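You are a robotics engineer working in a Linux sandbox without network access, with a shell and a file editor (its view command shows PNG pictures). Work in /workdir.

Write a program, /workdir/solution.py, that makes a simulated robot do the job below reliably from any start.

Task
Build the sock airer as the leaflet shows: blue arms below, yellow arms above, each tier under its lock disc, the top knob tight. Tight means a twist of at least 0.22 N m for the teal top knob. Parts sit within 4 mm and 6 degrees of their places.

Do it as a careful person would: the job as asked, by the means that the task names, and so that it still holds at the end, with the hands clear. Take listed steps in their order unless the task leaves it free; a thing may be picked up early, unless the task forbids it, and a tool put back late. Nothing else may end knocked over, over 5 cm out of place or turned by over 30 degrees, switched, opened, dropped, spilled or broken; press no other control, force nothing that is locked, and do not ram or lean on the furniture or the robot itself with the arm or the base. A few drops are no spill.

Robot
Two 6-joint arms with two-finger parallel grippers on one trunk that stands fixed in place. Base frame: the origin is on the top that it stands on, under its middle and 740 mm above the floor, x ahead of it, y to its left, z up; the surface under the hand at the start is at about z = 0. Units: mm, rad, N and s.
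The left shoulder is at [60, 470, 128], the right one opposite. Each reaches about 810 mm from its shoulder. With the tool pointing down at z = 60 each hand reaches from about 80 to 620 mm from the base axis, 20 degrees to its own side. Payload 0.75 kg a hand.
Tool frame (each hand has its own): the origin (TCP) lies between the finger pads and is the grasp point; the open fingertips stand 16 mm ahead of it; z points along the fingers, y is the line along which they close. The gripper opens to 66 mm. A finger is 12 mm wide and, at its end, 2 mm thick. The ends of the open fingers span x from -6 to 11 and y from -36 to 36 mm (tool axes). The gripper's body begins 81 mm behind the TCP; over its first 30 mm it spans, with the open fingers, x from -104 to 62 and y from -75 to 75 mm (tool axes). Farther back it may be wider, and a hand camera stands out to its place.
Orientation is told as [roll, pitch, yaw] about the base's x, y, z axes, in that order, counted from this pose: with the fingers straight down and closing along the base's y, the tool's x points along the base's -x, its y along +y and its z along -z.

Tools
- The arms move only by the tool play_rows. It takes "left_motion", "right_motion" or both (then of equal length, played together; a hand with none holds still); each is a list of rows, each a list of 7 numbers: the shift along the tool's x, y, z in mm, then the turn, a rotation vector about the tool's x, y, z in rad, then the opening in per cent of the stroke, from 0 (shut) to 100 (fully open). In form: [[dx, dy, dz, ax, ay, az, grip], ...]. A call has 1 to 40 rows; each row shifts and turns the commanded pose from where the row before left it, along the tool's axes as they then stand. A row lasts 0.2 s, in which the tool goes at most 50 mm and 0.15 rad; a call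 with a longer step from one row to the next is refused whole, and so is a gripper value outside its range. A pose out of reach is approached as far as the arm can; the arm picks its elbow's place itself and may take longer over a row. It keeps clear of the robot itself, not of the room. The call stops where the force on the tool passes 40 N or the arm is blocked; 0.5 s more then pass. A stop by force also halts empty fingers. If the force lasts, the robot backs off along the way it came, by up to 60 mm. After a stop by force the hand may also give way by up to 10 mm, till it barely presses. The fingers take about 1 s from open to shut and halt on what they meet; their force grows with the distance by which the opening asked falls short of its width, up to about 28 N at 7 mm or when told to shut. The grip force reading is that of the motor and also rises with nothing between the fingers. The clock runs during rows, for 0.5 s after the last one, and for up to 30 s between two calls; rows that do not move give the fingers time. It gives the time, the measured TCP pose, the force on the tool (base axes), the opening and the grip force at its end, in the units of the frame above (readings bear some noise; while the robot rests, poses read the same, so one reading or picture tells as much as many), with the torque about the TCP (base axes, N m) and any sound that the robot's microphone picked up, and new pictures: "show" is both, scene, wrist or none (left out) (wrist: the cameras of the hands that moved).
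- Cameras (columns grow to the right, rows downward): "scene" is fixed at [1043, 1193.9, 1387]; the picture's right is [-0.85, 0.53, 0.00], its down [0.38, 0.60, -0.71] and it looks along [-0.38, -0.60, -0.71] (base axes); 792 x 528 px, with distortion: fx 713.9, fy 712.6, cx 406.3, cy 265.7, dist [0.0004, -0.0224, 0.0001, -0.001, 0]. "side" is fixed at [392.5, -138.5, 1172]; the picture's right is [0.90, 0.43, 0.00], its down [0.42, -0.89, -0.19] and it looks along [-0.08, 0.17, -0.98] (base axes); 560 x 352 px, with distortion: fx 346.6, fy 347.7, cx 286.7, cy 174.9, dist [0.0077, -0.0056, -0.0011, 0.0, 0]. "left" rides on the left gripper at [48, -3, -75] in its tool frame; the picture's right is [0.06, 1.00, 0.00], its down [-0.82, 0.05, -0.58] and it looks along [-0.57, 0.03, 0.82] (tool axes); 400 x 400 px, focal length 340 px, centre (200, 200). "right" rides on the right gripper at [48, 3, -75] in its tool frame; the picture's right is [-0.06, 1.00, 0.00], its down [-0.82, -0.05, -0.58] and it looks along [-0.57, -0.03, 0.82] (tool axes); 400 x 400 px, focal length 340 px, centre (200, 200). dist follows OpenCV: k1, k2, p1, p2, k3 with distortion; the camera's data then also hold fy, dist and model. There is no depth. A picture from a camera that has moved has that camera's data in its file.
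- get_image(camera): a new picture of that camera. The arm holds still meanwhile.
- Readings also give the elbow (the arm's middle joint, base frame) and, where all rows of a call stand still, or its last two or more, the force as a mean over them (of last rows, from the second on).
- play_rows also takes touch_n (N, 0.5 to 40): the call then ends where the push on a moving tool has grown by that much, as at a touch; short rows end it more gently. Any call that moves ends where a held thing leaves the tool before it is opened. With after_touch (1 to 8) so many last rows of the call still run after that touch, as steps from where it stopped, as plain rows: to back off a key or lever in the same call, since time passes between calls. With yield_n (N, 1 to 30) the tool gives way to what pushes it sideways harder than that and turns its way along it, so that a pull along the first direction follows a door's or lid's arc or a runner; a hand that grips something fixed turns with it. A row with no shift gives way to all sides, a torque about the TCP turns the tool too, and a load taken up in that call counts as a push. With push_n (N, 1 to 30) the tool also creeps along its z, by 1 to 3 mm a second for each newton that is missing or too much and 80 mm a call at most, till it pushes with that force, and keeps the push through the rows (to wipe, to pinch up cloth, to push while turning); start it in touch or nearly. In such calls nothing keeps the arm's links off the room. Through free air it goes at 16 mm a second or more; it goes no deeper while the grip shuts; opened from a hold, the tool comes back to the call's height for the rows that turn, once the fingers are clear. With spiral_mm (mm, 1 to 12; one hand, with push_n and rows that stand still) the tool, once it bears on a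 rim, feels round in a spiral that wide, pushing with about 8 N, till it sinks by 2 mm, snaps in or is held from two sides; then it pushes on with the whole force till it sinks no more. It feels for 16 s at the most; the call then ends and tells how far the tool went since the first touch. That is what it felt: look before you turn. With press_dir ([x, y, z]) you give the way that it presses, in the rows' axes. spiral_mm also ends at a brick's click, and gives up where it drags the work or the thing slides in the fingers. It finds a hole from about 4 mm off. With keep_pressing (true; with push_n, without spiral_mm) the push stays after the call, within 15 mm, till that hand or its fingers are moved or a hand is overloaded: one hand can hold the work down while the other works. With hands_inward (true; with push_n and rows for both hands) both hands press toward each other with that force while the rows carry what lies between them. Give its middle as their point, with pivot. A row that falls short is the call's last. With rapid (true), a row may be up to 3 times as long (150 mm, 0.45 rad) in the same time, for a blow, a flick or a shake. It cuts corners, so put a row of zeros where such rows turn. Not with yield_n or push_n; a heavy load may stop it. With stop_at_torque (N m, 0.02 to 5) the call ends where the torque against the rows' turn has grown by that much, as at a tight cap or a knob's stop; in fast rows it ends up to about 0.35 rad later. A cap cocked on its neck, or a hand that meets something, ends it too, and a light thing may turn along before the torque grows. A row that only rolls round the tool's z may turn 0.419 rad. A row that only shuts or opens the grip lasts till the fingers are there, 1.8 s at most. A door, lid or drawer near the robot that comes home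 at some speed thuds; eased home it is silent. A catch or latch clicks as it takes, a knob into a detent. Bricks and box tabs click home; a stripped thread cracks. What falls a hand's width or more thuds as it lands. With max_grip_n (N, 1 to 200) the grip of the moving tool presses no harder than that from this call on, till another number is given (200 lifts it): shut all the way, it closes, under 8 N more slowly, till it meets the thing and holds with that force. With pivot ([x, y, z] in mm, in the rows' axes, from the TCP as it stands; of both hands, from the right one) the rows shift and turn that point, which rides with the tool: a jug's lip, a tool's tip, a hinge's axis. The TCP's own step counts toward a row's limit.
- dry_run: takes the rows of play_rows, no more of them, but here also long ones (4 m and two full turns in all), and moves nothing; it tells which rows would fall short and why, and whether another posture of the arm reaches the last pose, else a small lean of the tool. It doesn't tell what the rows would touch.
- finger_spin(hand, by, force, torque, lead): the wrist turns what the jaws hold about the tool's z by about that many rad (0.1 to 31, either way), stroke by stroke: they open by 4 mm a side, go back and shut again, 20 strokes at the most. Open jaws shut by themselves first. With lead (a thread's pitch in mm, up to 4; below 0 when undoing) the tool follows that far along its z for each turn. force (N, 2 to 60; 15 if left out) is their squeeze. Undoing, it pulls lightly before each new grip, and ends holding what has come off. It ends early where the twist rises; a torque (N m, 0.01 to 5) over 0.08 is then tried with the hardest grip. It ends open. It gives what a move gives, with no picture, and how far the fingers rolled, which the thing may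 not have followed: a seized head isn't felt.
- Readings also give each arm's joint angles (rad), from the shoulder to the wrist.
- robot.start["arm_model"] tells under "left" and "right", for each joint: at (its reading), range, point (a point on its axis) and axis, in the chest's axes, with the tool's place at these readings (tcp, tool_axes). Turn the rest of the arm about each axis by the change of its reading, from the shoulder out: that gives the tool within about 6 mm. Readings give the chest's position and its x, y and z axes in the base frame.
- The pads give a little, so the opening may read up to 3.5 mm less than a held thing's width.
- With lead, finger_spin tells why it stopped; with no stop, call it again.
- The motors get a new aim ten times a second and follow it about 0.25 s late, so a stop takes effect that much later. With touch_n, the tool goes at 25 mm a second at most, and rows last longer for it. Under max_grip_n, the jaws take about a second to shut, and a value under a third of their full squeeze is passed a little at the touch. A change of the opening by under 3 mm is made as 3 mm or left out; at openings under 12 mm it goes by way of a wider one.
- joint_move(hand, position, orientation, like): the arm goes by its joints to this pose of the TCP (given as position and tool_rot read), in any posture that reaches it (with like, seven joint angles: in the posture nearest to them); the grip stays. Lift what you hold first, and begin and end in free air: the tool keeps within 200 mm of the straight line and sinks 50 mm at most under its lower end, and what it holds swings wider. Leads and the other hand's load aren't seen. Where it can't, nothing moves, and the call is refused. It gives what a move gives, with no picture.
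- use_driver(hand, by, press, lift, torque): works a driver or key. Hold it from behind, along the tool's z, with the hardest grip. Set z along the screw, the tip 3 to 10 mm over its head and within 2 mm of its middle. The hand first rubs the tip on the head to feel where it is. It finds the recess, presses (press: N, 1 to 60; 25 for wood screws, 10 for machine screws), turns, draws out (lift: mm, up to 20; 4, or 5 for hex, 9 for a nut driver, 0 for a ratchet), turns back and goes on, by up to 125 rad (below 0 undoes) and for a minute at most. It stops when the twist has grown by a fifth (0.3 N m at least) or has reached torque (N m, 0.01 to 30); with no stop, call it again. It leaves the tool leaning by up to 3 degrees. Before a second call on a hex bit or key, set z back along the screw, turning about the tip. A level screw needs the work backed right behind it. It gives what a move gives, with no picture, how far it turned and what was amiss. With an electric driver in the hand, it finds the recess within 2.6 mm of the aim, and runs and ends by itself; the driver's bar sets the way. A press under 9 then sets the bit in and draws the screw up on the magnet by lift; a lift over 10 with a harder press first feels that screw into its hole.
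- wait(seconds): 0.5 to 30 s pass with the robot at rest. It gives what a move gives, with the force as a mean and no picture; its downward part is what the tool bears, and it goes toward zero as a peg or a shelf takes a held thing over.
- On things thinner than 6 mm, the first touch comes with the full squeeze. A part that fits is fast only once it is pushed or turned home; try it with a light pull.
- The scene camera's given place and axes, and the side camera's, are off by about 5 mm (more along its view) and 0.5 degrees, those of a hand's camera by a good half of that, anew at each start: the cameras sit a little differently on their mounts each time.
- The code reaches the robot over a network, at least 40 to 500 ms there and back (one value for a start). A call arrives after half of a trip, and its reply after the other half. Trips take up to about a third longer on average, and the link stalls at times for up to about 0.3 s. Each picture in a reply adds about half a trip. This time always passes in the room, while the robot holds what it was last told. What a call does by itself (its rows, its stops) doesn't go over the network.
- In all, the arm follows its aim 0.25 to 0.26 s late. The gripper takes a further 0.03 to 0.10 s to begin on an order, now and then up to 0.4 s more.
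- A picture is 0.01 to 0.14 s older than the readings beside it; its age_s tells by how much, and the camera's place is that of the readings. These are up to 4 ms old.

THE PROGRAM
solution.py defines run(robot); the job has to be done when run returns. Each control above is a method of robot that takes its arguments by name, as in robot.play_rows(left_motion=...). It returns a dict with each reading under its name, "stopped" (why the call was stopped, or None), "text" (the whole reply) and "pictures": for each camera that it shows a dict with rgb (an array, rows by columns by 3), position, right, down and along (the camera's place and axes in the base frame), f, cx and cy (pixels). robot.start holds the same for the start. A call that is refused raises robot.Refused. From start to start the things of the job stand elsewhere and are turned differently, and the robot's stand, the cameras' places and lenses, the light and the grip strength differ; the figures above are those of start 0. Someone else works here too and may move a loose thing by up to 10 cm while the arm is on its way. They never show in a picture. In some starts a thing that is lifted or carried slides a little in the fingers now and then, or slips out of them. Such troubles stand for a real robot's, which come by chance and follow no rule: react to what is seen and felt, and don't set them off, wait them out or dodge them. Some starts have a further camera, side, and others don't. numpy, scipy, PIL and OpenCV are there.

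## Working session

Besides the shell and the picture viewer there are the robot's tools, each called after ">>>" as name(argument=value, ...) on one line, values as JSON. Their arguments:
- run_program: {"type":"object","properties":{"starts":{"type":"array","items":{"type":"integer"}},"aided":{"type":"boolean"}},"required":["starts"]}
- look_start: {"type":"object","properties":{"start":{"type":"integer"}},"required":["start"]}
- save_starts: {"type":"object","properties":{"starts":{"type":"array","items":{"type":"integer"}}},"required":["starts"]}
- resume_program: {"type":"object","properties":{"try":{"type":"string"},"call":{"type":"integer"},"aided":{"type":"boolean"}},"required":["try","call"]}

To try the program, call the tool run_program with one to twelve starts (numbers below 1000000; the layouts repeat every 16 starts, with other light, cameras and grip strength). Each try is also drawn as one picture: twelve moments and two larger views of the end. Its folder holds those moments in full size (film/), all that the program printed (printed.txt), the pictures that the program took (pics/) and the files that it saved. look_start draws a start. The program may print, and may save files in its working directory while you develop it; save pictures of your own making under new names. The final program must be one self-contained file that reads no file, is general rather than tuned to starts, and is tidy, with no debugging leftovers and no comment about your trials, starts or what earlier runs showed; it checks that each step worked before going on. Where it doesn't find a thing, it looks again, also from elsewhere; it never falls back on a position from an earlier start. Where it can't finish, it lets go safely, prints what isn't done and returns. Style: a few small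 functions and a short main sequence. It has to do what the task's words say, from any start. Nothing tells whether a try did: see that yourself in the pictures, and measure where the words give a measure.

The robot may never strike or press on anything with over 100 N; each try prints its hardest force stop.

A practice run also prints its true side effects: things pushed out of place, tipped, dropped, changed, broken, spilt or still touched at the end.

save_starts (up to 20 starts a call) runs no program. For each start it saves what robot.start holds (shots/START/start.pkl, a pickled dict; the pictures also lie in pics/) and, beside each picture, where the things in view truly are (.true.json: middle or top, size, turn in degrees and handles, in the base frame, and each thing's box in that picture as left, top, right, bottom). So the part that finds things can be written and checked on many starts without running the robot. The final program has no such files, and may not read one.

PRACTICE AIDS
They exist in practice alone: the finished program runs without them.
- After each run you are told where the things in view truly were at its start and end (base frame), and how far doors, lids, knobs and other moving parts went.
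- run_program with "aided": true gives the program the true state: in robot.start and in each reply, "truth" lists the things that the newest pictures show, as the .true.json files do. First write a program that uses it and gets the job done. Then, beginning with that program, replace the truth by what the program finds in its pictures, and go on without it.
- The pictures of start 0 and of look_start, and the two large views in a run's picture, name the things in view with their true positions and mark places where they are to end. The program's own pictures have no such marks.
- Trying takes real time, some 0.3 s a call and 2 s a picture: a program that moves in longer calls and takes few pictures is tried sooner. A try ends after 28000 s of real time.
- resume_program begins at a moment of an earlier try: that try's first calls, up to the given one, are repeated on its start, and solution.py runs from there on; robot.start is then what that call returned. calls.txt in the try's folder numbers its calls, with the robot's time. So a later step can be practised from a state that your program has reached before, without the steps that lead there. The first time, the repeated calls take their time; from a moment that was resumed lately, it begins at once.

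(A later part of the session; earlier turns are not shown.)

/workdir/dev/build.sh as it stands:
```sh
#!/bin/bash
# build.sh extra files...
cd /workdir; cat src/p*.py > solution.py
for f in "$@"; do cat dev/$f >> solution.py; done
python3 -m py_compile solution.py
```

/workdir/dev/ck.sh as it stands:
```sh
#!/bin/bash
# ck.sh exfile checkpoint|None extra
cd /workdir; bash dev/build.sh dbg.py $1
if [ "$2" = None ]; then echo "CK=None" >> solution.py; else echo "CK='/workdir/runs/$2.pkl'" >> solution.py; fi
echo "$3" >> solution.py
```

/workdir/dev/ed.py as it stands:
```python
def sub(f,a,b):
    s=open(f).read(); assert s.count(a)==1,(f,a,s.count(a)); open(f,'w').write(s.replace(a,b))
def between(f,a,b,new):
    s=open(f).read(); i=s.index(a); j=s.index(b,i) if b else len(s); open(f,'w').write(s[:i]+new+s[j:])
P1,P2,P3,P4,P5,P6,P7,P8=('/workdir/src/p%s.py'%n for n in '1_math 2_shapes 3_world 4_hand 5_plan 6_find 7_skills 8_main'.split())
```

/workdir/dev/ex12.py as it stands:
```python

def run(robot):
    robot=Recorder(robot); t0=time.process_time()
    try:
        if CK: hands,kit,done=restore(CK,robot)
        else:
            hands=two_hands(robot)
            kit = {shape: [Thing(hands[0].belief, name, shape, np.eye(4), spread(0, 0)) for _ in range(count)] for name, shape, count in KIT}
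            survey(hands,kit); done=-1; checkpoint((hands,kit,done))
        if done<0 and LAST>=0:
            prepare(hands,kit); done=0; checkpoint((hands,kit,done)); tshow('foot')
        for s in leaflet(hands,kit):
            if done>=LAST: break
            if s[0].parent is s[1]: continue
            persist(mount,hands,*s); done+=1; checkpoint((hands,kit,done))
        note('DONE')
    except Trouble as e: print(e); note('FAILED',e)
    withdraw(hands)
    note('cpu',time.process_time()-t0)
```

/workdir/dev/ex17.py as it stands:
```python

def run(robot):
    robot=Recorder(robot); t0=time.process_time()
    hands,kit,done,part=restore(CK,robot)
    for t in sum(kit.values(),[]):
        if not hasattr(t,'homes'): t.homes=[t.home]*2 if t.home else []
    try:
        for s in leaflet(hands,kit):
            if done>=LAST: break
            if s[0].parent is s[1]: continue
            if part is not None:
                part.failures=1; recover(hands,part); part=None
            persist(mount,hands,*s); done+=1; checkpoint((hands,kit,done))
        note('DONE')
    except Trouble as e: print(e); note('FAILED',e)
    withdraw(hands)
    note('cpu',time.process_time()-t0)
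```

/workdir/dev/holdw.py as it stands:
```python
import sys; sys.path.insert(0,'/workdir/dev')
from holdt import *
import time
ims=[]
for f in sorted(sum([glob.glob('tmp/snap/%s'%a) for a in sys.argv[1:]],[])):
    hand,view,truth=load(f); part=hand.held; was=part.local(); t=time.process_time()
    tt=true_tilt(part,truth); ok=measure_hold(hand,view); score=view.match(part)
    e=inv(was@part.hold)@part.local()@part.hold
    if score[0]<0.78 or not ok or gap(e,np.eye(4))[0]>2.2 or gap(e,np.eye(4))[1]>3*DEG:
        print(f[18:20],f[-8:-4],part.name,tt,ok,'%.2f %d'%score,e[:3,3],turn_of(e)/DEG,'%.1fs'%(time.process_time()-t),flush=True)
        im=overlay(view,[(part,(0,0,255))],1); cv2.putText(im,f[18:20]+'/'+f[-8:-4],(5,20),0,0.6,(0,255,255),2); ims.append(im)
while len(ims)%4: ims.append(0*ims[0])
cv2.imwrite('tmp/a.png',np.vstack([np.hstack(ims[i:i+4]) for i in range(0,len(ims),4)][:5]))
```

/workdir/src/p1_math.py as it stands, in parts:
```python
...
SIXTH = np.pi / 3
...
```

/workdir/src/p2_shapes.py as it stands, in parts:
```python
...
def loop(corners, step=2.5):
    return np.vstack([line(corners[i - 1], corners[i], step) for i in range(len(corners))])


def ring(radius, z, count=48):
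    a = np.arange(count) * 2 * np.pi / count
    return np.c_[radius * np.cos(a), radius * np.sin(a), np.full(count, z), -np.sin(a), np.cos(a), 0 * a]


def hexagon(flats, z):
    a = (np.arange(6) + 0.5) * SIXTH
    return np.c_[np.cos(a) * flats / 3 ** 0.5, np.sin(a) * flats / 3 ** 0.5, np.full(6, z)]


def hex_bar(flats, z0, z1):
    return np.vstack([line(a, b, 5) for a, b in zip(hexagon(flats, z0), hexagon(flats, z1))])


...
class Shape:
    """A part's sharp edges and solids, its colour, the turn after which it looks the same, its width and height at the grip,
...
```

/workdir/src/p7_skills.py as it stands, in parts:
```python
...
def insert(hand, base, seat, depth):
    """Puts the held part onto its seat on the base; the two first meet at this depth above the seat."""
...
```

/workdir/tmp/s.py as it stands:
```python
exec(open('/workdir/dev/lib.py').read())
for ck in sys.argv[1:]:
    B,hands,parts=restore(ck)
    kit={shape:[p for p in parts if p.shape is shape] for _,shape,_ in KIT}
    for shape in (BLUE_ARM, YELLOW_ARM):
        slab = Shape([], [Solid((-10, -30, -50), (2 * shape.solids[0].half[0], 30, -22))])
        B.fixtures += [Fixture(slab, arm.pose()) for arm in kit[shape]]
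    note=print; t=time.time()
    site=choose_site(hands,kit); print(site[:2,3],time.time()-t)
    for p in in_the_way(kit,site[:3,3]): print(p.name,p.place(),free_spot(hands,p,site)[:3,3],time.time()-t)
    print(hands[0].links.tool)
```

View /workdir/tmp/a.png

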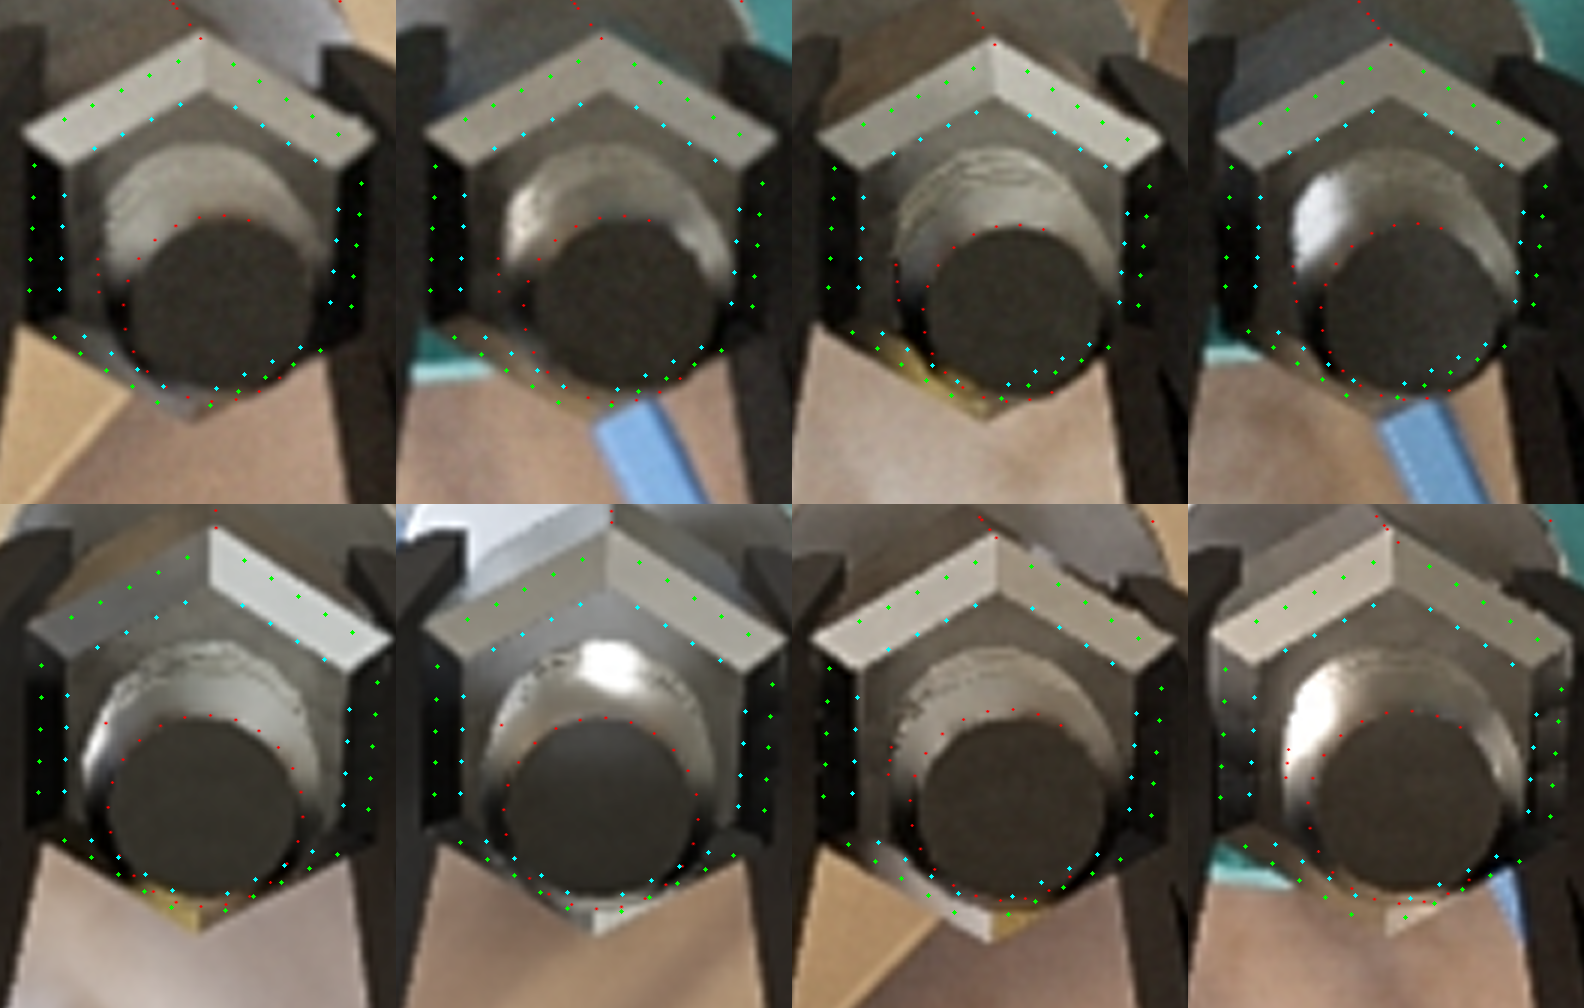

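```bash
cd /workdir; python3 - <<'EOF'
import sys; sys.path.insert(0,'dev')
from ed import *
between(P2,"    end = ring(3.2,","\n\nSLOT",'''    edges = [ring(13, body, 48), hex_bar(13.9, body, hexed - 3.5), loop(hexagon(13.9, hexed - 3.5), 1.5), loop(hexagon(10.8, hexed), 1.0)]
    return Shape(edges + [ring(3.1, hexed + tip, 24)] * (tip > 0), solids, None, SIXTH, 13.3, hexed - 18, flanks=solids[:1])
''')
EOF
bash dev/ck.sh ex12.py None "LAST=20"
sed -i 's/    tt=true_tilt(part,truth); ok=/    if os.environ.get("ONLY","") not in part.name: continue\n    tt=true_tilt(part,truth); ok=/; s/if score\[0\]<0.78/if os.environ.get("ONLY") or score[0]<0.78/' dev/holdw.py
ONLY=pole python3 dev/holdw.py '026_start*/hold*'; ls tmp/snap/026_start23
```

```text
16 0160 long pole 0 True 0.83 83 [-0.54  0.05  0.55] [ 0.05 -0.1  -0.02] 0.2s
16 0162 long pole 0 True 0.81 85 [-0.2   0.02  0.3 ] [ 0.01 -0.04  0.03] 0.3s
16 0434 short pole 0 True 0.92 62 [ 0.06 -0.04 -0.28] [ 0.23 -0.02  0.18] 0.3s
16 0437 short pole 0 True 0.81 62 [ 0.08  0.02 -0.14] [ 0.11  0.05 -0.12] 0.4s
18 0190 long pole 0 True 0.91 87 [-0.31  0.07 -0.12] [ 0.04  0.1  -0.09] 0.3s
18 0193 long pole 1 True 0.92 92 [-1.42  0.12  4.92] [-0.04  1.88  0.36] 1.8s
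18 0205 long pole 0 True 0.85 86 [0.21 0.   0.41] [-0.03  0.25  0.11] 0.4s
18 0471 short pole 1 True 0.68 83 [-0.08 -0.35  6.42] [ 0.15 -3.51 -0.03] 1.4s
18 0474 short pole 1 True 0.88 81 [-5.19  0.16 16.02] [-0.46  0.27  0.45] 3.6s
18 0489 short pole 3 True 0.59 75 [-3.38 -0.31  9.58] [-0.2   1.51  0.02] 1.9s
18 0503 short pole 5 True 0.50 75 [-3.52 -0.55 -8.38] [-0.25 -9.57 -0.15] 2.0s
18 0506 short pole 3 True 0.68 51 [  3.87  -0.87 -10.4 ] [-0.45 -0.86 -0.55] 1.7s
18 0526 short pole 1 True 0.92 65 [0.02 0.14 0.5 ] [ 0.64  0.38 -0.77] 0.6s
18 0529 short pole 1 True 0.85 63 [-0.01 -0.03  0.04] [ 0.26 -0.13 -0.15] 0.6s
19 0272 long pole 0 True 0.89 85 [-0.13  0.07  0.29] [-0.09  0.11 -0.1 ] 0.7s
19 0276 long pole 1 True 0.93 86 [-0.15  0.    0.12] [-0.02  0.06 -0.06] 0.4s
19 0640 short pole 1 True 0.92 62 [-0.3   0.03  0.02] [-0.15  0.17 -0.22] 0.4s
19 0644 short pole 1 True 0.92 62 [-0.1  -0.02  0.36] [ 0.01 -0.05 -0.04] 0.2s
22 0165 long pole 0 True 0.89 83 [-0.05 -0.03  0.23] [ 0.07  0.18 -0.07] 0.2s
22 0167 long pole 0 True 0.88 83 [0.   0.03 0.1 ] [ 0.04  0.15 -0.31] 0.1s
22 0398 short pole 0 True 0.92 62 [-0.07  0.12 -0.1 ] [ 0.2  -0.11  0.12] 0.2s
22 0400 short pole 0 True 0.93 62 [ 0.05 -0.01  0.15] [ 0.1  -0.08 -0.24] 0.4s
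24 0134 long pole 0 True 0.88 84 [-0.18  0.03  0.27] [ 0.07  0.11 -0.12] 0.6s
24 0136 long pole 0 True 0.88 83 [-0.14  0.02  0.2 ] [ 0.03  0.1  -0.12] 0.6s
24 0381 short pole 0 True 0.87 69 [ 0.07 -0.07 -0.08] [ 0.06  0.27 -0.05] 0.3s
24 0384 short pole 0 True 0.84 72 [-0.03 -0.01 -0.03] [ 0.01  0.11 -0.01] 0.4s
25 0167 long pole 0 True 0.88 85 [-0.22  0.08 -0.04] [-0.15  0.06  0.02] 0.3s
25 0171 long pole 0 True 0.84 83 [-0.09  0.01  0.03] [-0.03  0.03 -0.04] 0.4s
25 0406 short pole 0 True 0.85 75 [-0.13 -0.06  0.11] [0.07 0.16 0.36] 0.7s
25 0409 short pole 0 True 0.73 75 [-0.16 -0.03  0.18] [-0.01  0.02  0.17] 2.2s
28 0145 long pole 0 True 0.93 81 [-0.05  0.04  0.06] [-0.06  0.28  0.12] 0.2s
28 0148 long pole 0 True 0.88 83 [-0.03  0.02  0.43] [-0.02  0.18  0.02] 0.2s
28 0486 short pole 0 True 0.87 61 [-0.54  0.   -0.15] [-0.01  0.    0.06] 0.2s
28 0488 short pole 0 True 0.83 61 [ 0.03 -0.02  0.13] [-0.01  0.14  0.07] 0.3s
29 0169 long pole 1 True 0.81 78 [-0.1   0.04 -0.08] [ 0.02  0.18 -0.18] 0.3s
29 0172 long pole 0 True 0.96 78 [-0.09  0.01  0.14] [ 0.03  0.15 -0.18] 0.3s
29 0413 short pole 0 True 0.88 63 [-0.7   0.05 -0.29] [0.22 0.47 0.03] 0.5s
29 0415 short pole 0 True 0.91 64 [ 0.01 -0.03 -0.27] [ 0.05  0.08 -0.05] 0.3s
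30 0195 long pole 0 True 0.91 82 [-0.2   0.03  0.18] [ 0.03  0.03 -0.07] 0.3s
30 0199 long pole 0 True 0.96 82 [-0.23  0.03  0.32] [ 0.04  0.08 -0.11] 0.4s
30 0519 short pole 1 True 0.77 68 [ 0.12  0.05 -0.12] [ 0.13  0.22 -0.08] 0.6s
30 0522 short pole 0 True 0.79 68 [-0.06  0.02  0.08] [ 0.01  0.15 -0.1 ] 0.2s
rec0216.pkl
rec0243.pkl
```

```bash
cd /workdir; pkill -f snap.py; bash dev/ck.sh ex17.py ../tmp/snap/026_start23/rec0243 "LAST=5"; ls runs | tail -2
```

```text
026_start30
026_start31
```

>>> resume_program(try="026_start23", call=243, aided=true)

```text
start 23: the program ran to its end; ended at 2117 s after 310 calls; force stops 0; side effects: none; picture: runs/027_start23/film.png
truly, at the start (base frame, mm): airer foot middle [220.0, 50.0, 31.0], turned 90.0 degrees; teal drip dish middle [49.0, -245.0, 15.0], turned 94.0 degrees; long airer pole middle [107.0, 235.0, 111.0], turned 100.0 degrees; white hub middle [436.0, -52.0, 12.0], turned -97.0 degrees; long blue arm middle [439.0, -248.0, 33.0], turned 88.0 degrees; long blue arm middle [395.0, -247.0, 33.0], turned 88.0 degrees; long blue arm middle [351.0, -245.0, 33.0], turned 88.0 degrees; long blue arm middle [307.0, -244.0, 33.0], turned 88.0 degrees; long blue arm middle [263.0, -242.0, 33.0], turned 88.0 degrees; long blue arm middle [219.0, -241.0, 33.0], turned 88.0 degrees; grey lock disc middle [388.0, 81.0, 5.0], turned -57.0 degrees; short airer pole middle [95.0, 304.0, 88.0], turned 100.0 degrees; white hub middle [354.0, -100.0, 12.0], turned 174.0 degrees; short yellow arm middle [410.0, 329.0, 33.0], turned 66.0 degrees; short yellow arm middle [370.0, 346.0, 33.0], turned 66.0 degrees; short yellow arm middle [329.0, 364.0, 33.0], turned 66.0 degrees
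truly, at the end (base frame, mm): airer foot middle [197.0, 48.0, 31.0], turned 90.0 degrees; teal drip dish middle [197.0, 49.0, 37.0], turned -56.0 degrees; long airer pole middle [197.0, 48.0, 129.0], turned 151.0 degrees; white hub middle [439.0, -53.0, 12.0], turned -97.0 degrees; long blue arm middle [439.0, -248.0, 33.0], turned 88.0 degrees; long blue arm middle [395.0, -247.0, 33.0], turned 88.0 degrees; long blue arm middle [351.0, -245.0, 33.0], turned 88.0 degrees; long blue arm middle [307.0, -244.0, 33.0], turned 88.0 degrees; long blue arm middle [263.0, -242.0, 33.0], turned 88.0 degrees; long blue arm middle [219.0, -241.0, 33.0], turned 88.0 degrees; grey lock disc middle [7.0, 251.0, 5.0], turned 77.0 degrees; short airer pole middle [95.0, 305.0, 88.0], turned 100.0 degrees; white hub middle [407.0, -27.0, 29.0], turned 58.0 degrees; short yellow arm middle [410.0, 329.0, 33.0], turned 66.0 degrees; short yellow arm middle [370.0, 346.0, 33.0], turned 66.0 degrees; short yellow arm middle [329.0, 364.0, 33.0], turned 66.0 degrees
cannot find the hub
```

```bash
cd /workdir; wc -l src/*.py; ls dev; ls runs | tail -20; cat dev/ck.sh; cat dev/nn.sh
```

```text
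  109 src/p1_math.py
  130 src/p2_shapes.py
  279 src/p3_world.py
  200 src/p4_hand.py
  127 src/p5_plan.py
  217 src/p6_find.py
  104 src/p6b_locate.py
  381 src/p7_skills.py
  184 src/p8_main.py
 1731 total
an30.py
an31.py
an32.py
an4.py
an4b.py
body.py
build.sh
cal1.py
cal2.py
cal3.py
cal4.py
ck.sh
crop.py
dbg.py
drops.py
ed.py
ex1.py
ex10.py
ex11.py
ex12.py
ex13.py
ex14.py
ex15.py
ex16.py
ex17.py
ex2.py
ex3.py
ex4.py
ex5.py
ex6.py
ex7.py
ex8.py
ex9.py
exbase.py
exlib.py
holdt.py
holdu.py
holdv.py
holdw.py
kin.py
lib.py
mont.py
nn.sh
ns.sh
plot.py
replay.py
resurvey.py
snap.py
summ.py
tr.py
tt.py
vis0.py
024_start5
024_start6
024_start7
024_start8
024_start9
025_start18
025_start25
026_start16
026_start18
026_start19
026_start22
026_start23
026_start24
026_start25
026_start27
026_start28
026_start29
026_start30
026_start31
027_start23
#!/bin/bash
# ck.sh exfile checkpoint|None extra
cd /workdir; bash dev/build.sh dbg.py $1
if [ "$2" = None ]; then echo "CK=None" >> solution.py; else echo "CK='/workdir/runs/$2.pkl'" >> solution.py; fi
echo "$3" >> solution.py
#!/bin/bash
# nn.sh run a b
awk -v a=$2 -v b=$3 '{n=substr($1,2)+0; if(n>=a&&n<=b) print}' /workdir/runs/$1/notes.txt | grep -v truth | cut -c1-${4:-190}
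```

```bash
cd /workdir; cat src/p1_math.py src/p2_shapes.py
```

```text
"""Builds the sock airer: foot, dish, long pole, hub, blue arms, disc, short pole, hub, yellow arms, disc, knob.

Units are mm and rad. A pose is a 4 x 4 matrix in the base frame.
"""
import contextlib
import functools
import itertools

import cv2
import numpy as np
from scipy.optimize import linear_sum_assignment
from scipy.sparse.csgraph import dijkstra
from scipy.spatial import ConvexHull
from scipy.spatial.transform import Rotation

DEG = np.pi / 180
SIXTH = np.pi / 3
X, Y, Z = np.eye(3)
norm, inv = np.linalg.norm, np.linalg.inv


class Trouble(Exception):
    """A step did not work."""


# ---------------------------------------------------------------- geometry

def skew(v):
    return np.array([[0, -v[2], v[1]], [v[2], 0, -v[0]], [-v[1], v[0], 0]])


def unit(v):
    return v / (norm(v, axis=-1, keepdims=True) + 1e-12)


def wrap(angle, period=2 * np.pi):
    return (angle + period / 2) % period - period / 2


def pose(place=(0, 0, 0), turn=(0, 0, 0)):
    """The pose at a place, turned by a rotation vector or matrix."""
    T, turn = np.eye(4), np.asarray(turn, float)
    T[:3, :3] = turn if turn.ndim == 2 else cv2.Rodrigues(turn)[0]
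    T[:3, 3] = place
    return T


def turn_of(T):
    return Rotation.from_matrix(T[:3, :3]).as_rotvec()


def yaw_of(T):
    return np.arctan2(T[1, 0] - T[0, 1], T[0, 0] + T[1, 1])


def moved(T, shift=(0, 0, 0), turn=(0, 0, 0)):
    """T, turned about its own origin and shifted, both in base axes."""
    return pose(T[:3, 3] + shift, pose(turn=turn)[:3, :3] @ T[:3, :3])


def raised(T, height):
    T = np.array(T)
    T[..., 2, 3] += height
    return T


def level(T):
    """The base frame's axes in the frame of T."""
    return pose(turn=T[:3, :3].T)


def between(A, B, share):
    return moved(A, share * (B[:3, 3] - A[:3, 3]), share * turn_of(B @ inv(A)))


def gap(A, B):
    """Distance and angle between two poses."""
    return norm(A[:3, 3] - B[:3, 3]), norm(turn_of(B @ inv(A)))


def apply(T, points):
    """Points moved by a pose, or by each of many."""
    return np.asarray(points) @ T[..., :3, :3].swapaxes(-1, -2) + (T[:3, 3] if T.ndim == 2 else T[..., None, :3, 3])


def lever(offset):
    """Carries a small shift and turn over to a point at this offset."""
    return np.block([[np.eye(3), -skew(offset)], [np.zeros((3, 3)), np.eye(3)]])


def both(T):
    """Turns a small shift and turn from the axes of T into base axes."""
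    return np.kron(np.eye(2), T[:3, :3])


def axes_pose(place, x, y, z):
    return pose(place, Rotation.from_matrix(np.array([x, y, z], float).T).as_matrix())


def spin(axis, angles):
    """Rotation matrices about the x (0), y (1) or z (2) axis for an array of angles."""
    R = np.zeros(np.shape(angles) + (3, 3))
    i, j = (axis + 1) % 3, (axis + 2) % 3
    R[..., axis, axis] = 1
    R[..., i, i] = R[..., j, j] = np.cos(angles)
    R[..., j, i] = np.sin(angles)
    R[..., i, j] = -np.sin(angles)
    return R


# ---------------------------------------------------------------- shapes of the parts

def line(a, b, step=2.5):
    """Points along an edge, each with the edge's direction."""
    a, b = np.array(a, float), np.array(b, float)
    count = max(2, int(norm(b - a) / step))
    share = np.arange(1, count + 1)[:, None] / (count + 1)
    return np.c_[a + share * (b - a), np.tile(unit(b - a), (count, 1))]


def loop(corners, step=2.5):
    return np.vstack([line(corners[i - 1], corners[i], step) for i in range(len(corners))])


def ring(radius, z, count=48):
    a = np.arange(count) * 2 * np.pi / count
    return np.c_[radius * np.cos(a), radius * np.sin(a), np.full(count, z), -np.sin(a), np.cos(a), 0 * a]


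def hexagon(flats, z):
    a = (np.arange(6) + 0.5) * SIXTH
    return np.c_[np.cos(a) * flats / 3 ** 0.5, np.sin(a) * flats / 3 ** 0.5, np.full(6, z)]


def hex_bar(flats, z0, z1):
    return np.vstack([line(a, b, 5) for a, b in zip(hexagon(flats, z0), hexagon(flats, z1))])


class Solid:
    """An upright block, or a prism of some radius round an upright line. If drawn, its outline counts as an edge."""

    def __init__(self, low, high, radius=0.0, sides=4, drawn=False):
        self.middle, self.half = np.add(high, low) / 2, np.subtract(high, low) / 2
        self.radius, self.sides, self.drawn = radius, sides, drawn
        around = ring(1, 0, sides)[:, :3]
        normals = np.vstack([around, Z, -Z])
        inset = np.r_[np.full(sides, radius * (np.cos(np.pi / sides) if sides > 6 else 1)), 0, 0]
        self.faces = np.c_[normals, normals @ self.middle + abs(normals) @ self.half + inset]
        corners = ring(radius, 0, int(8 + radius / 2))[:, :3] if radius else self.half * [[1, 1, 0], [-1, 1, 0], [-1, -1, 0], [1, -1, 0]]
        rim = corners if radius else np.vstack([corners, loop(corners, 14)[:, :3]])
        self.skin = np.vstack([self.middle + rim + z * Z for z in np.linspace(-1, 1, 2 + int(self.half[2] / 12)) * self.half[2]])

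    def distance(self, points):
        x, y, z = np.moveaxis(abs(points - self.middle) - self.half, -1, 0)
        side = np.hypot(x.clip(0), y.clip(0)) + np.maximum(x, y).clip(None, 0) - self.radius
        return np.hypot(side.clip(0), z.clip(0)) + np.maximum(side, z).clip(None, 0)

    def hides(self, points, eye):
        room = self.faces[:, 3] - 0.15 - points @ self.faces[:, :3].T
        rate = (eye - points) @ self.faces[:, :3].T + 1e-9
        return np.where(rate < 0, room / rate, 0).max(-1).clip(0) < np.where(rate > 0, room / rate, 1).min(-1).clip(None, 1)

    def outline(self, eye):
        eye = eye - self.middle
        if self.radius:
            turns = np.arctan2(eye[1], eye[0]) + np.arccos(min(1, self.radius / norm(eye[:2]))) * np.array([1, -1])
            feet = self.middle + spin(2, turns) @ X * self.radius
            return [line(foot - self.half, foot + self.half, 4) for foot in feet]
        edges = []
        for (i, j), (a, b) in itertools.product(((0, 1), (0, 2), (1, 2)), itertools.product((1, -1), repeat=2)):
            if (a * eye[i] > self.half[i]) != (b * eye[j] > self.half[j]):
                corner, along = np.zeros(3), self.half * np.eye(3)[3 - i - j]
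                corner[[i, j]] = a * self.half[i], b * self.half[j]
                edges.append(line(self.middle + corner - along, self.middle + corner + along, 0.8 + norm(along) / 35))
        return edges


def drum(radius, z0, z1, drawn=False, sides=32, at=(0, 0)):
    return Solid((*at, z0), (*at, z1), radius, sides, drawn)


class Shape:
    """A part's sharp edges and solids, its colour, the turn after which it looks the same, its width and height at the grip,
    its bore, and solids that show only from the side."""

    def __init__(self, edges, solids, colour=None, period=0.0, width=0.0, grip=0.0, bore=0.0, flanks=()):
        self.edges, self.solids, self.colour, self.period = edges, solids, colour, period
        self.width, self.grip, self.bore, self.flanks = width, grip, bore, list(flanks)
        self.skin = np.vstack([solid.skin for solid in solids])
        self.top, self.size = self.skin[:, 2].max(), norm(self.skin[:, :2], axis=1).max()

    def outline(self, eye):
        """Its edges as seen from the eye; of a shape without sharp edges, only those against the background."""
        drawn = [solid for solid in self.solids if solid.drawn] + self.flanks * int(unit(eye - self.solids[0].middle)[2] < 0.5)
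        edges = np.vstack(self.edges + [edge for solid in drawn for edge in solid.outline(eye)])
        return edges if self.edges else edges[~self.hides(edges[:, :3] + 40 * unit(edges[:, :3] - eye), eye)]

    def distance(self, points):
        return np.min([solid.distance(points) for solid in self.solids], 0)

    def hides(self, points, eye):
        """Which points it hides from the eye."""
        rise = (eye - points)[..., 2:]
        passes = [norm((points + (eye - points) * ((z - points[..., 2:]) / rise).clip(0))[..., :2], axis=-1) for z in (0, self.top)]
        return np.any([solid.hides(points, eye) for solid in self.solids], 0) & (np.max(passes, 0) >= self.bore)


def arm_shape(length, colour):
    """An arm, from the middle of its tab's root: the bar, the tab, and the row of pegs."""
    solids = [Solid((-5.8, -4.85, 0), (length - 5.8, 4.85, 9.8), drawn=True), Solid((-5.8, -4, -20.5), (5.8, 4, 1), drawn=True),
              Solid((26, -3.5, -44), (length - 12, 3.5, -4))]
    pegs = [Solid((x - 3.6, -5, -43.5), (x + 3.6, 5, -26)) for x in range(34, length, 46)]
    return Shape([], solids, colour, 2 * np.pi, 9, 4.5, flanks=pegs)


def pole_shape(body, hexed, tip):
    solids = [drum(13, 0, body), drum(6.6, body, hexed - 2, sides=6), drum(4, hexed - 2, hexed + tip - 0.5, tip > 0)]
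    edges = [ring(13, body, 48), hex_bar(13.9, body, hexed - 3.5), loop(hexagon(13.9, hexed - 3.5), 1.5), loop(hexagon(10.8, hexed), 1.0)]
    return Shape(edges + [ring(3.1, hexed + tip, 24)] * (tip > 0), solids, None, SIXTH, 13.3, hexed - 18, flanks=solids[:1])


SLOT = np.array([[12.9, -4.05, 24], [24.8, -4.05, 24], [24.8, 4.05, 24], [12.9, 4.05, 24]])
FOOT = Shape([ring(90, 18, 160), ring(14.2, 34, 48), hex_bar(13.3, 34, 56), loop(hexagon(10.8, 62), 0.9)],
             [drum(90, 0, 18), drum(15, 22, 33), drum(6.5, 30, 60, sides=6)], 'pale', SIXTH, 13.3, 45)
DISH = Shape([ring(100, 14, 140), ring(16.5, 30, 48)], [drum(100, 0, 13.5), drum(16.4, 0, 30)], 'teal', 0, 41, 16, 15.5)
LONG_POLE, SHORT_POLE = pole_shape(115, 189, 0), pole_shape(87, 131, 12)
HUB = Shape([ring(28.7, 24), loop(hexagon(14.2, 24)), np.vstack([loop(SLOT @ spin(2, k * SIXTH).T) for k in range(6)])],
            [drum(28.7, 0, 24, True)], 'pale', SIXTH, 57.4, 12)
DISC = Shape([ring(28.6, 10, 64), ring(9.9, 10, 32)], [drum(29, 0, 9.5, True)], 'pale', 0, 58, 0)
KNOB = Shape([ring(16, 18, 64)], [drum(16, 4, 18, True), drum(10, 0, 4)], 'teal', 0, 32, 10)
BLUE_ARM, YELLOW_ARM = arm_shape(144, 'blue'), arm_shape(98, 'yellow')
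FINGERTIP = Shape([line((-2, 0, 16.5), (8.2, 0, 16.5), 0.7), line((-2, 0, 16.5), (-16.1, 4.1, -20), 2), line((8.2, 1.5, 16.5), (11.2, 8.6, 1.5), 1)],
                  [drum(1, 0, 1)])
HOLDER = Shape([loop(np.array([[65, 35, 16], [-65, 35, 16], [-65, -35, 16], [65, -35, 16]]))], [Solid((-65, -35, 0), (65, 35, 16))], 'wood', np.pi)
UNSEEN = Shape([], [Solid((-150, -650, 0), (600, 650, 205))])
ROOM = Shape([], [Solid((-900, -900, -50), (900, 900, 0)), drum(48, 0, 130), Solid((-400, -330, 0), (-125, 330, 110)),
                  Solid((-400, -330, 0), (-175, 330, 220)), Solid((-400, -330, 0), (-220, 330, 330))]
             + [drum(31, z - 40, z + 40, at=(17 - 0.28 * z, 0)) for z in range(160, 700, 80)]
             + [drum(radius, 0, top, at=(60, y)) for y in (470, -470) for radius, top in ((115, 25), (75, 170))])
```

```bash
cd /workdir; cat src/p3_world.py
```

```text
# ---------------------------------------------------------------- what is known of the world

class Belief:
    """One Gaussian over the errors of the arms and cameras and the poses of all things."""

    def __init__(self):
        self.mean, self.cov, self.things, self.fixtures = np.zeros(0), np.zeros((0, 0)), [], []

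    def add(self, spread):
        start = len(self.mean)
        self.mean, self.cov = np.pad(self.mean, (0, len(spread))), np.pad(self.cov, (0, len(spread)))
        index = np.arange(start, len(self.mean))
        self.forget(index, spread)
        return index

    def forget(self, index, spread):
        self.mean[index] = self.cov[index] = self.cov[:, index] = 0
        self.cov[index, index] = np.square(spread)

    def blur(self, index, spread, keep=1.0):
        self.mean[index] *= keep
        self.cov[index] *= keep
        self.cov[:, index] *= keep
        self.cov[index, index] += np.square(spread)

    def state(self):
        return self.mean.copy(), self.cov.copy()

    def go_back(self, state):
        self.mean, self.cov = (a.copy() for a in state)

    def near(self, a, b, reach):
        """The things that, seen from above, come within reach of the line from a to b."""
        way = (b - a)[:2]
        places = np.array([thing.place()[:2] for thing in self.things]).reshape(-1, 2) - a[:2]
        far = norm(places - np.outer(np.clip(places @ way / (way @ way + 1e-9), 0, 1), way), axis=1)
        return [thing for thing, off in zip(self.things, far) if off < reach + thing.shape.size + 30]


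class Fixture:
    """Something that only stands in the way."""

    def __init__(self, shape, T=np.eye(4)):
        self.shape, self.pose = shape, T.copy


def clear_of(mask, pixels):
    """Which pixels lie in the picture and outside the mask."""
    ok = ((pixels > 2) & (pixels < np.array(mask.shape[::-1]) - 3)).all(-1)
    ok[ok] = ~mask[pixels[ok][:, 1].astype(int), pixels[ok][:, 0].astype(int)]
    return ok


def spread(mm, degrees):
    return np.r_[np.broadcast_to(mm, 3), np.broadcast_to(degrees, 3) * DEG]


class Thing:
    """A rigid thing that stands in the room or rides on a parent (a hand or another thing)."""

    def __init__(self, belief, name, shape, local, doubt, parent=None):
        self.belief, self.name, self.shape, self.parent, self.base = belief, name, shape, parent, local
        self.index, self.vote, self.score, self.failures = belief.add(doubt), 0.0, (0, 0), 0
        self.hold, self.homes, self.rest, self.strokes = np.eye(4), [], None, []

    def local(self):
        error = self.belief.mean[self.index]
        return self.base @ pose(error[:3], error[3:])

    def pose(self):
        return self.parent.pose() @ self.local() if self.parent else self.local()

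    def place(self):
        return self.pose()[:3, 3]

    def slope(self):
        """How the belief's entries shift and turn this thing."""
        T, J = self.pose(), np.zeros((6, len(self.belief.mean)))
        if self.parent:
            J = lever(T[:3, 3] - self.parent.pose()[:3, 3]) @ self.parent.slope()
        J[:, self.index] += both(T)
        return J

    def put(self, local, doubt, parent=None, about=np.eye(4)):
        self.base, self.parent = local, parent
        self.belief.forget(self.index, 0)
        self.loosen(doubt, about)

    def loosen(self, doubt, about=np.eye(4)):
        """Adds doubt, given in the axes of a pose in the thing's own frame."""
        shifts = lever(-about[:3, 3]) @ both(about) * doubt
        self.belief.cov[np.ix_(self.index, self.index)] += shifts @ shifts.T


class Camera(Thing):
    """A hand's camera."""

    def __init__(self, hand, picture):
        mount = inv(hand.aim) @ axes_pose(picture['position'], picture['right'], picture['down'], picture['along'])
        super().__init__(hand.belief, hand.side, None, mount, spread([2, 2, 3.2], 0.35), hand)
        self.focal, self.centre, self.size = picture['f'], np.array([picture['cx'], picture['cy']]) - 0.5, picture['rgb'].shape[:2]
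        self.tints = []

    def project(self, points, eye):
        local = (points - eye[..., None, :3, 3]) @ eye[..., :3, :3]
        return local[..., :2] / np.maximum(local[..., 2:], 1) * self.focal + self.centre

    def cover(self, bodies, margin=11):
        """The mask of convex bodies that are given by points in the tool's frame."""
        mask = np.zeros(self.size, np.uint8)
        for points in bodies:
            cv2.fillConvexPoly(mask, cv2.convexHull(self.project(points, self.local()).clip(-9e3, 9e3).astype(np.int32)), 1)
        return cv2.dilate(mask, np.ones((margin, margin))) > 0


class View:
    """A hand camera's picture, and the fitting of the things' edges to it."""

    def __init__(self, picture, camera, mask):
        self.camera, self.belief, self.rgb, self.mask = camera, camera.belief, picture['rgb'], mask
        self.image = cv2.GaussianBlur(self.rgb.astype(np.float32), (0, 0), 0.7)
        self.project, self.borders = camera.project, {}

    def border(self, shape):
        """How much an edge counts at each pixel: that of a rounded shape lies where its colour ends, not at shading within it."""
        if shape not in self.borders:
            self.borders[shape] = np.ones(self.mask.shape, np.float32)
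            if not shape.edges:
                own, block = (cv2.blur(likeness(self, shape.colour), (3, 3)) > 0.3).astype(np.float32), np.ones((7, 7))
                self.borders[shape] = 0.5 + 0.5 * cv2.dilate(own, block) - cv2.erode(own, block)
        return self.borders[shape]

    def sample(self, pixels, image=None):
        pixels = pixels.astype(np.float32)
        return cv2.remap(self.image if image is None else image, pixels[..., 0], pixels[..., 1], cv2.INTER_LINEAR,
                         borderMode=cv2.BORDER_REPLICATE)

    def outline(self, thing, T=None):
        """The thing's visible edge points: in its own frame, as pixels, and their normals in the picture."""
        eye, T = self.camera.pose(), thing.pose() if T is None else T
        edges = thing.shape.outline(apply(inv(T), eye[:3, 3]))
        edges = edges[clear_of(self.mask, self.project(apply(T, edges[:, :3]), eye))]
        for other in self.belief.near(T[:3, 3], eye[:3, 3], thing.shape.size):
            back = inv(T if other is thing else other.pose())
            edges = edges[~other.shape.hides(apply(back @ T, edges[:, :3]), apply(back, eye[:3, 3]))]
        edges = edges[np.unique(self.project(apply(T, edges[:, :3]), eye) // 2.5 @ [1, 1000], return_index=True)[1]]
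        points = apply(T, edges[:, :3])
        pixels = self.project(points, eye)
        along = unit(self.project(points + 0.1 * edges[:, 3:] @ T[:3, :3].T, eye) - pixels)
        return edges[:, :3], pixels, np.c_[along[:, 1], -along[:, 0]]

    def edges(self, shape, pixels, normals, reach):
        """How far along its normal each point lies from an edge in the picture, and how clear that edge is."""
        steps = np.arange(-reach - 1, reach + 1.01, 0.5)
        across = pixels[:, None] + steps[:, None] * normals[:, None]
        profile = sum(self.sample(across + side * normals[:, None, ::-1] * [-1, 1]) for side in (-1, 0, 1)) / 3
        profile = 2.5 * profile - 1.5 * profile.mean(-1, keepdims=True)
        slope, steps = norm(profile[:, 2:] - profile[:, :-2], axis=2), steps[2:-2]
        before, middle, after = slope[:, :-2], slope[:, 1:-1], slope[:, 2:]
        peaks = ((middle >= before) & (middle > after)) * self.sample(across[:, 2:-2], self.border(shape))
        score = peaks * np.sqrt(middle) * np.exp(-0.5 * (steps / reach) ** 2)
        best = np.arange(len(pixels)), score.argmax(1)
        bend = np.minimum(before[best] - 2 * middle[best] + after[best], -1e-6)
        offset = steps[best[1]] + 0.25 * np.clip((before[best] - after[best]) / bend, -1, 1)
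        return offset, np.clip((middle[best] - 3) / 8, 0, 1) * (score[best] > 0)

    def match(self, thing):
        """The share of the thing's visible edge points that lie on edges of the picture, and their number."""
        local, pixels, normals = self.outline(thing)
        if len(pixels) < 8:
            return 0.0, len(pixels)
        offset, clear = self.edges(thing.shape, pixels, normals, 3)
        offset = offset * np.sign(((pixels - pixels.mean(0)) * normals).sum(1))
        offset = offset - np.clip(np.median(offset), -0.7, 0.7)
        scale = self.camera.focal / norm(apply(thing.pose(), local) - self.camera.place(), axis=1)
        return np.mean((abs(offset) < 0.6 + 0.3 * scale) * clear), len(pixels)

    def evidence(self, thing, local, targets, normals, clear, width):
        """Normal equations that pull a thing's edge points onto their targets."""
        eye, T = self.camera.pose(), thing.pose()
        points = apply(T, local)
        pixels = self.project(points, eye)
        miss = ((targets - pixels) * normals).sum(1)
        rate = np.stack([((self.project(points + 0.01 * axis, eye) - pixels) * normals).sum(1) * 100 for axis in (X, Y, Z)], 1)
        swell = np.sign(((pixels - pixels.mean(0)) * normals).sum(1)) * (0.2 + 0.2 * norm(rate, axis=1))
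        rate = np.c_[rate, np.cross(points - points.mean(0), rate), swell]
        weight = clear / (1 + (miss / width) ** 2) ** 2 / 0.7 ** 2
        firm, pull = rate.T @ (rate * weight[:, None]), rate.T @ (weight * miss)
        sight = points.mean(0) - eye[:3, 3]
        along, far = np.outer(unit(sight), unit(sight)), (norm(sight) / 150) ** 2
        floor = np.diag(np.r_[spread(0.15, 0.2), 1] ** 2)
        floor[:3, :3] += along * (0.7 * far) ** 2
        floor[3:6, 3:6] += (np.eye(3) - along) * (0.9 * DEG * far) ** 2
        soften = inv(np.eye(7) + firm @ floor)[:6]
        J = lever(points.mean(0) - T[:3, 3]) @ thing.slope() - lever(points.mean(0) - eye[:3, 3]) @ self.camera.slope()
        return J.T @ soften @ firm[:, :6] @ J, J.T @ soften @ pull

    def fit(self, things, prior, reaches, first=()):
        """Moves the belief's mean to where the things fit the picture; returns the information gained."""
        belief, firm = self.belief, np.zeros_like(self.belief.cov)
        for reach in reaches:
            pairs, first = list(first), ()
            for thing in things if not pairs else ():
                local, pixels, normals = self.outline(thing)
                if len(local) >= 8:
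                    offset, clear = self.edges(thing.shape, pixels, normals, reach)
                    pairs.append((thing, local, pixels + offset[:, None] * normals, normals, clear, 0.35 * reach))
            for _ in range(2 if pairs else 0):
                firm, pull = (sum(part) for part in zip(*[self.evidence(*pair) for pair in pairs]))
                pull = pull + firm @ (belief.mean - prior)
                belief.mean = prior + belief.cov @ np.linalg.solve(np.eye(len(prior)) + firm @ belief.cov, pull)
        return firm

    def doubt(self, thing):
        """How unsure the thing's place in the picture is (pixels), and poses that cover the doubt about its turn and distance."""
        eye, T = self.camera.pose(), thing.pose()
        J = both(T).T @ (thing.slope() - lever(T[:3, 3] - eye[:3, 3]) @ self.camera.slope())
        cov, eye = J @ self.belief.cov @ J.T, inv(T) @ eye
        middle = thing.shape.outline(eye[:3, 3])[:, :3].mean(0)
        sight, place = middle - eye[:3, 3], lever(middle)[:3] @ cov @ lever(middle)[:3].T
        pixels = np.sqrt(np.linalg.eigvalsh(eye[:3, :2].T @ place @ eye[:3, :2])[-1]) * self.camera.focal / norm(sight)
        variances, axes = np.linalg.eigh(cov[3:, 3:])
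        spans, step = np.minimum(2.5 * np.sqrt(variances), np.where(abs(axes[2]) > 0.7, min(thing.shape.period, SIXTH) / 2, 1)), 5 * DEG
        spans = np.r_[spans, 2.5 / np.sqrt(sight @ inv(place) @ sight)]
        while np.prod(2 * (spans // step) + 1) > 200:
            step *= 1.1
        grid = np.array(list(itertools.product(*[np.arange(-n, n + 1) for n in spans // step])))
        pivot = cov[:3, 3:] @ inv(cov[3:, 3:]) if thing.parent else skew(middle)
        return pixels, [(steps, T @ pose(pivot @ turn + steps[3] * step * sight, turn)) for steps, turn in zip(grid, grid[:, :3] @ axes.T * step)]

    def guesses(self, thing, within):
        """The best poses for the thing within its doubt, each as edge points with their targets."""
        pixels_off, poses = self.doubt(thing)
        span = min(3 * pixels_off, within)
        step = max(1.5, span / 20)
        blurred = cv2.GaussianBlur(self.image, (0, 0), 0.6 * step)
        slopes = [cv2.Sobel(blurred, -1, *d) * (step / 12) * (self.border(thing.shape) * ~self.mask)[..., None] for d in ((1, 0), (0, 1))]
        grid = np.arange(-(span // step), span // step + 1) * step
        shifts, found = np.stack(np.meshgrid(grid, grid), -1).reshape(-1, 2), []
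        for steps, T in poses:
            local, pixels, normals = (a[::1 + len(a) // 200] for a in self.outline(thing, T))
            if len(local) < 8:
                continue
            gx, gy = (self.sample(pixels + shifts[:, None], slope) for slope in slopes)
            on, off = gx * normals[:, :1] + gy * normals[:, 1:], gx * normals[:, 1:] - gy * normals[:, :1]
            score = (norm(on, axis=2).clip(0, 8) - norm(off, axis=2).clip(0, 8)).mean(1)
            score *= np.exp(-0.02 * (norm(shifts, axis=1) / pixels_off) ** 2)
            found += [(score[i], np.r_[shifts[i] / step, 1.3 * steps], local, pixels + shifts[i], normals) for i in np.argsort(-score)[:12]]
        kept = []
        for guess in sorted(found, key=lambda g: -g[0]):
            if len(kept) < 2 + len(poses) ** 0.4 and all(norm(guess[1] - other[1]) > 2.5 for other in kept):
                kept.append(guess)
        return [(thing, local, targets, normals, np.ones(len(local)), 1e3) for _, _, local, targets, normals in kept]

    def see(self, things, least=0.45, within=60):
        """Updates the belief with each of the things that the picture shows; returns those."""
        belief, seen = self.belief, []
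        for thing in things:
            thing.score = 0, 0
            if len(self.outline(thing)[0]) < 20:
                continue
            prior, tries = belief.mean.copy(), []
            for reaches, guess in [((3,), ())] + [((22, 12), ())] * (not thing.shape.edges) + [((3,), [g]) for g in self.guesses(thing, within)]:
                belief.mean = prior.copy()
                firm = self.fit([thing], prior, (*reaches, 4, 3, 2, 2), guess)
                change = belief.mean - prior
                surprise = change @ np.linalg.solve(belief.cov + 1e-12 * np.eye(len(prior)), change)
                share, count = self.match(thing)
                tries.append((share - 0.003 * surprise, count, belief.mean, firm))
            score, count, mean, firm = max(tries, key=lambda t: t[0] * min(1, t[1] / 30))
            belief.mean = prior
            thing.score = score, count
            if score >= least and count >= 20:
                cov = np.linalg.solve(np.eye(len(prior)) + belief.cov @ firm, belief.cov)
                belief.mean, belief.cov = mean, (cov + cov.T) / 2
                seen.append(thing)
        return seen
```

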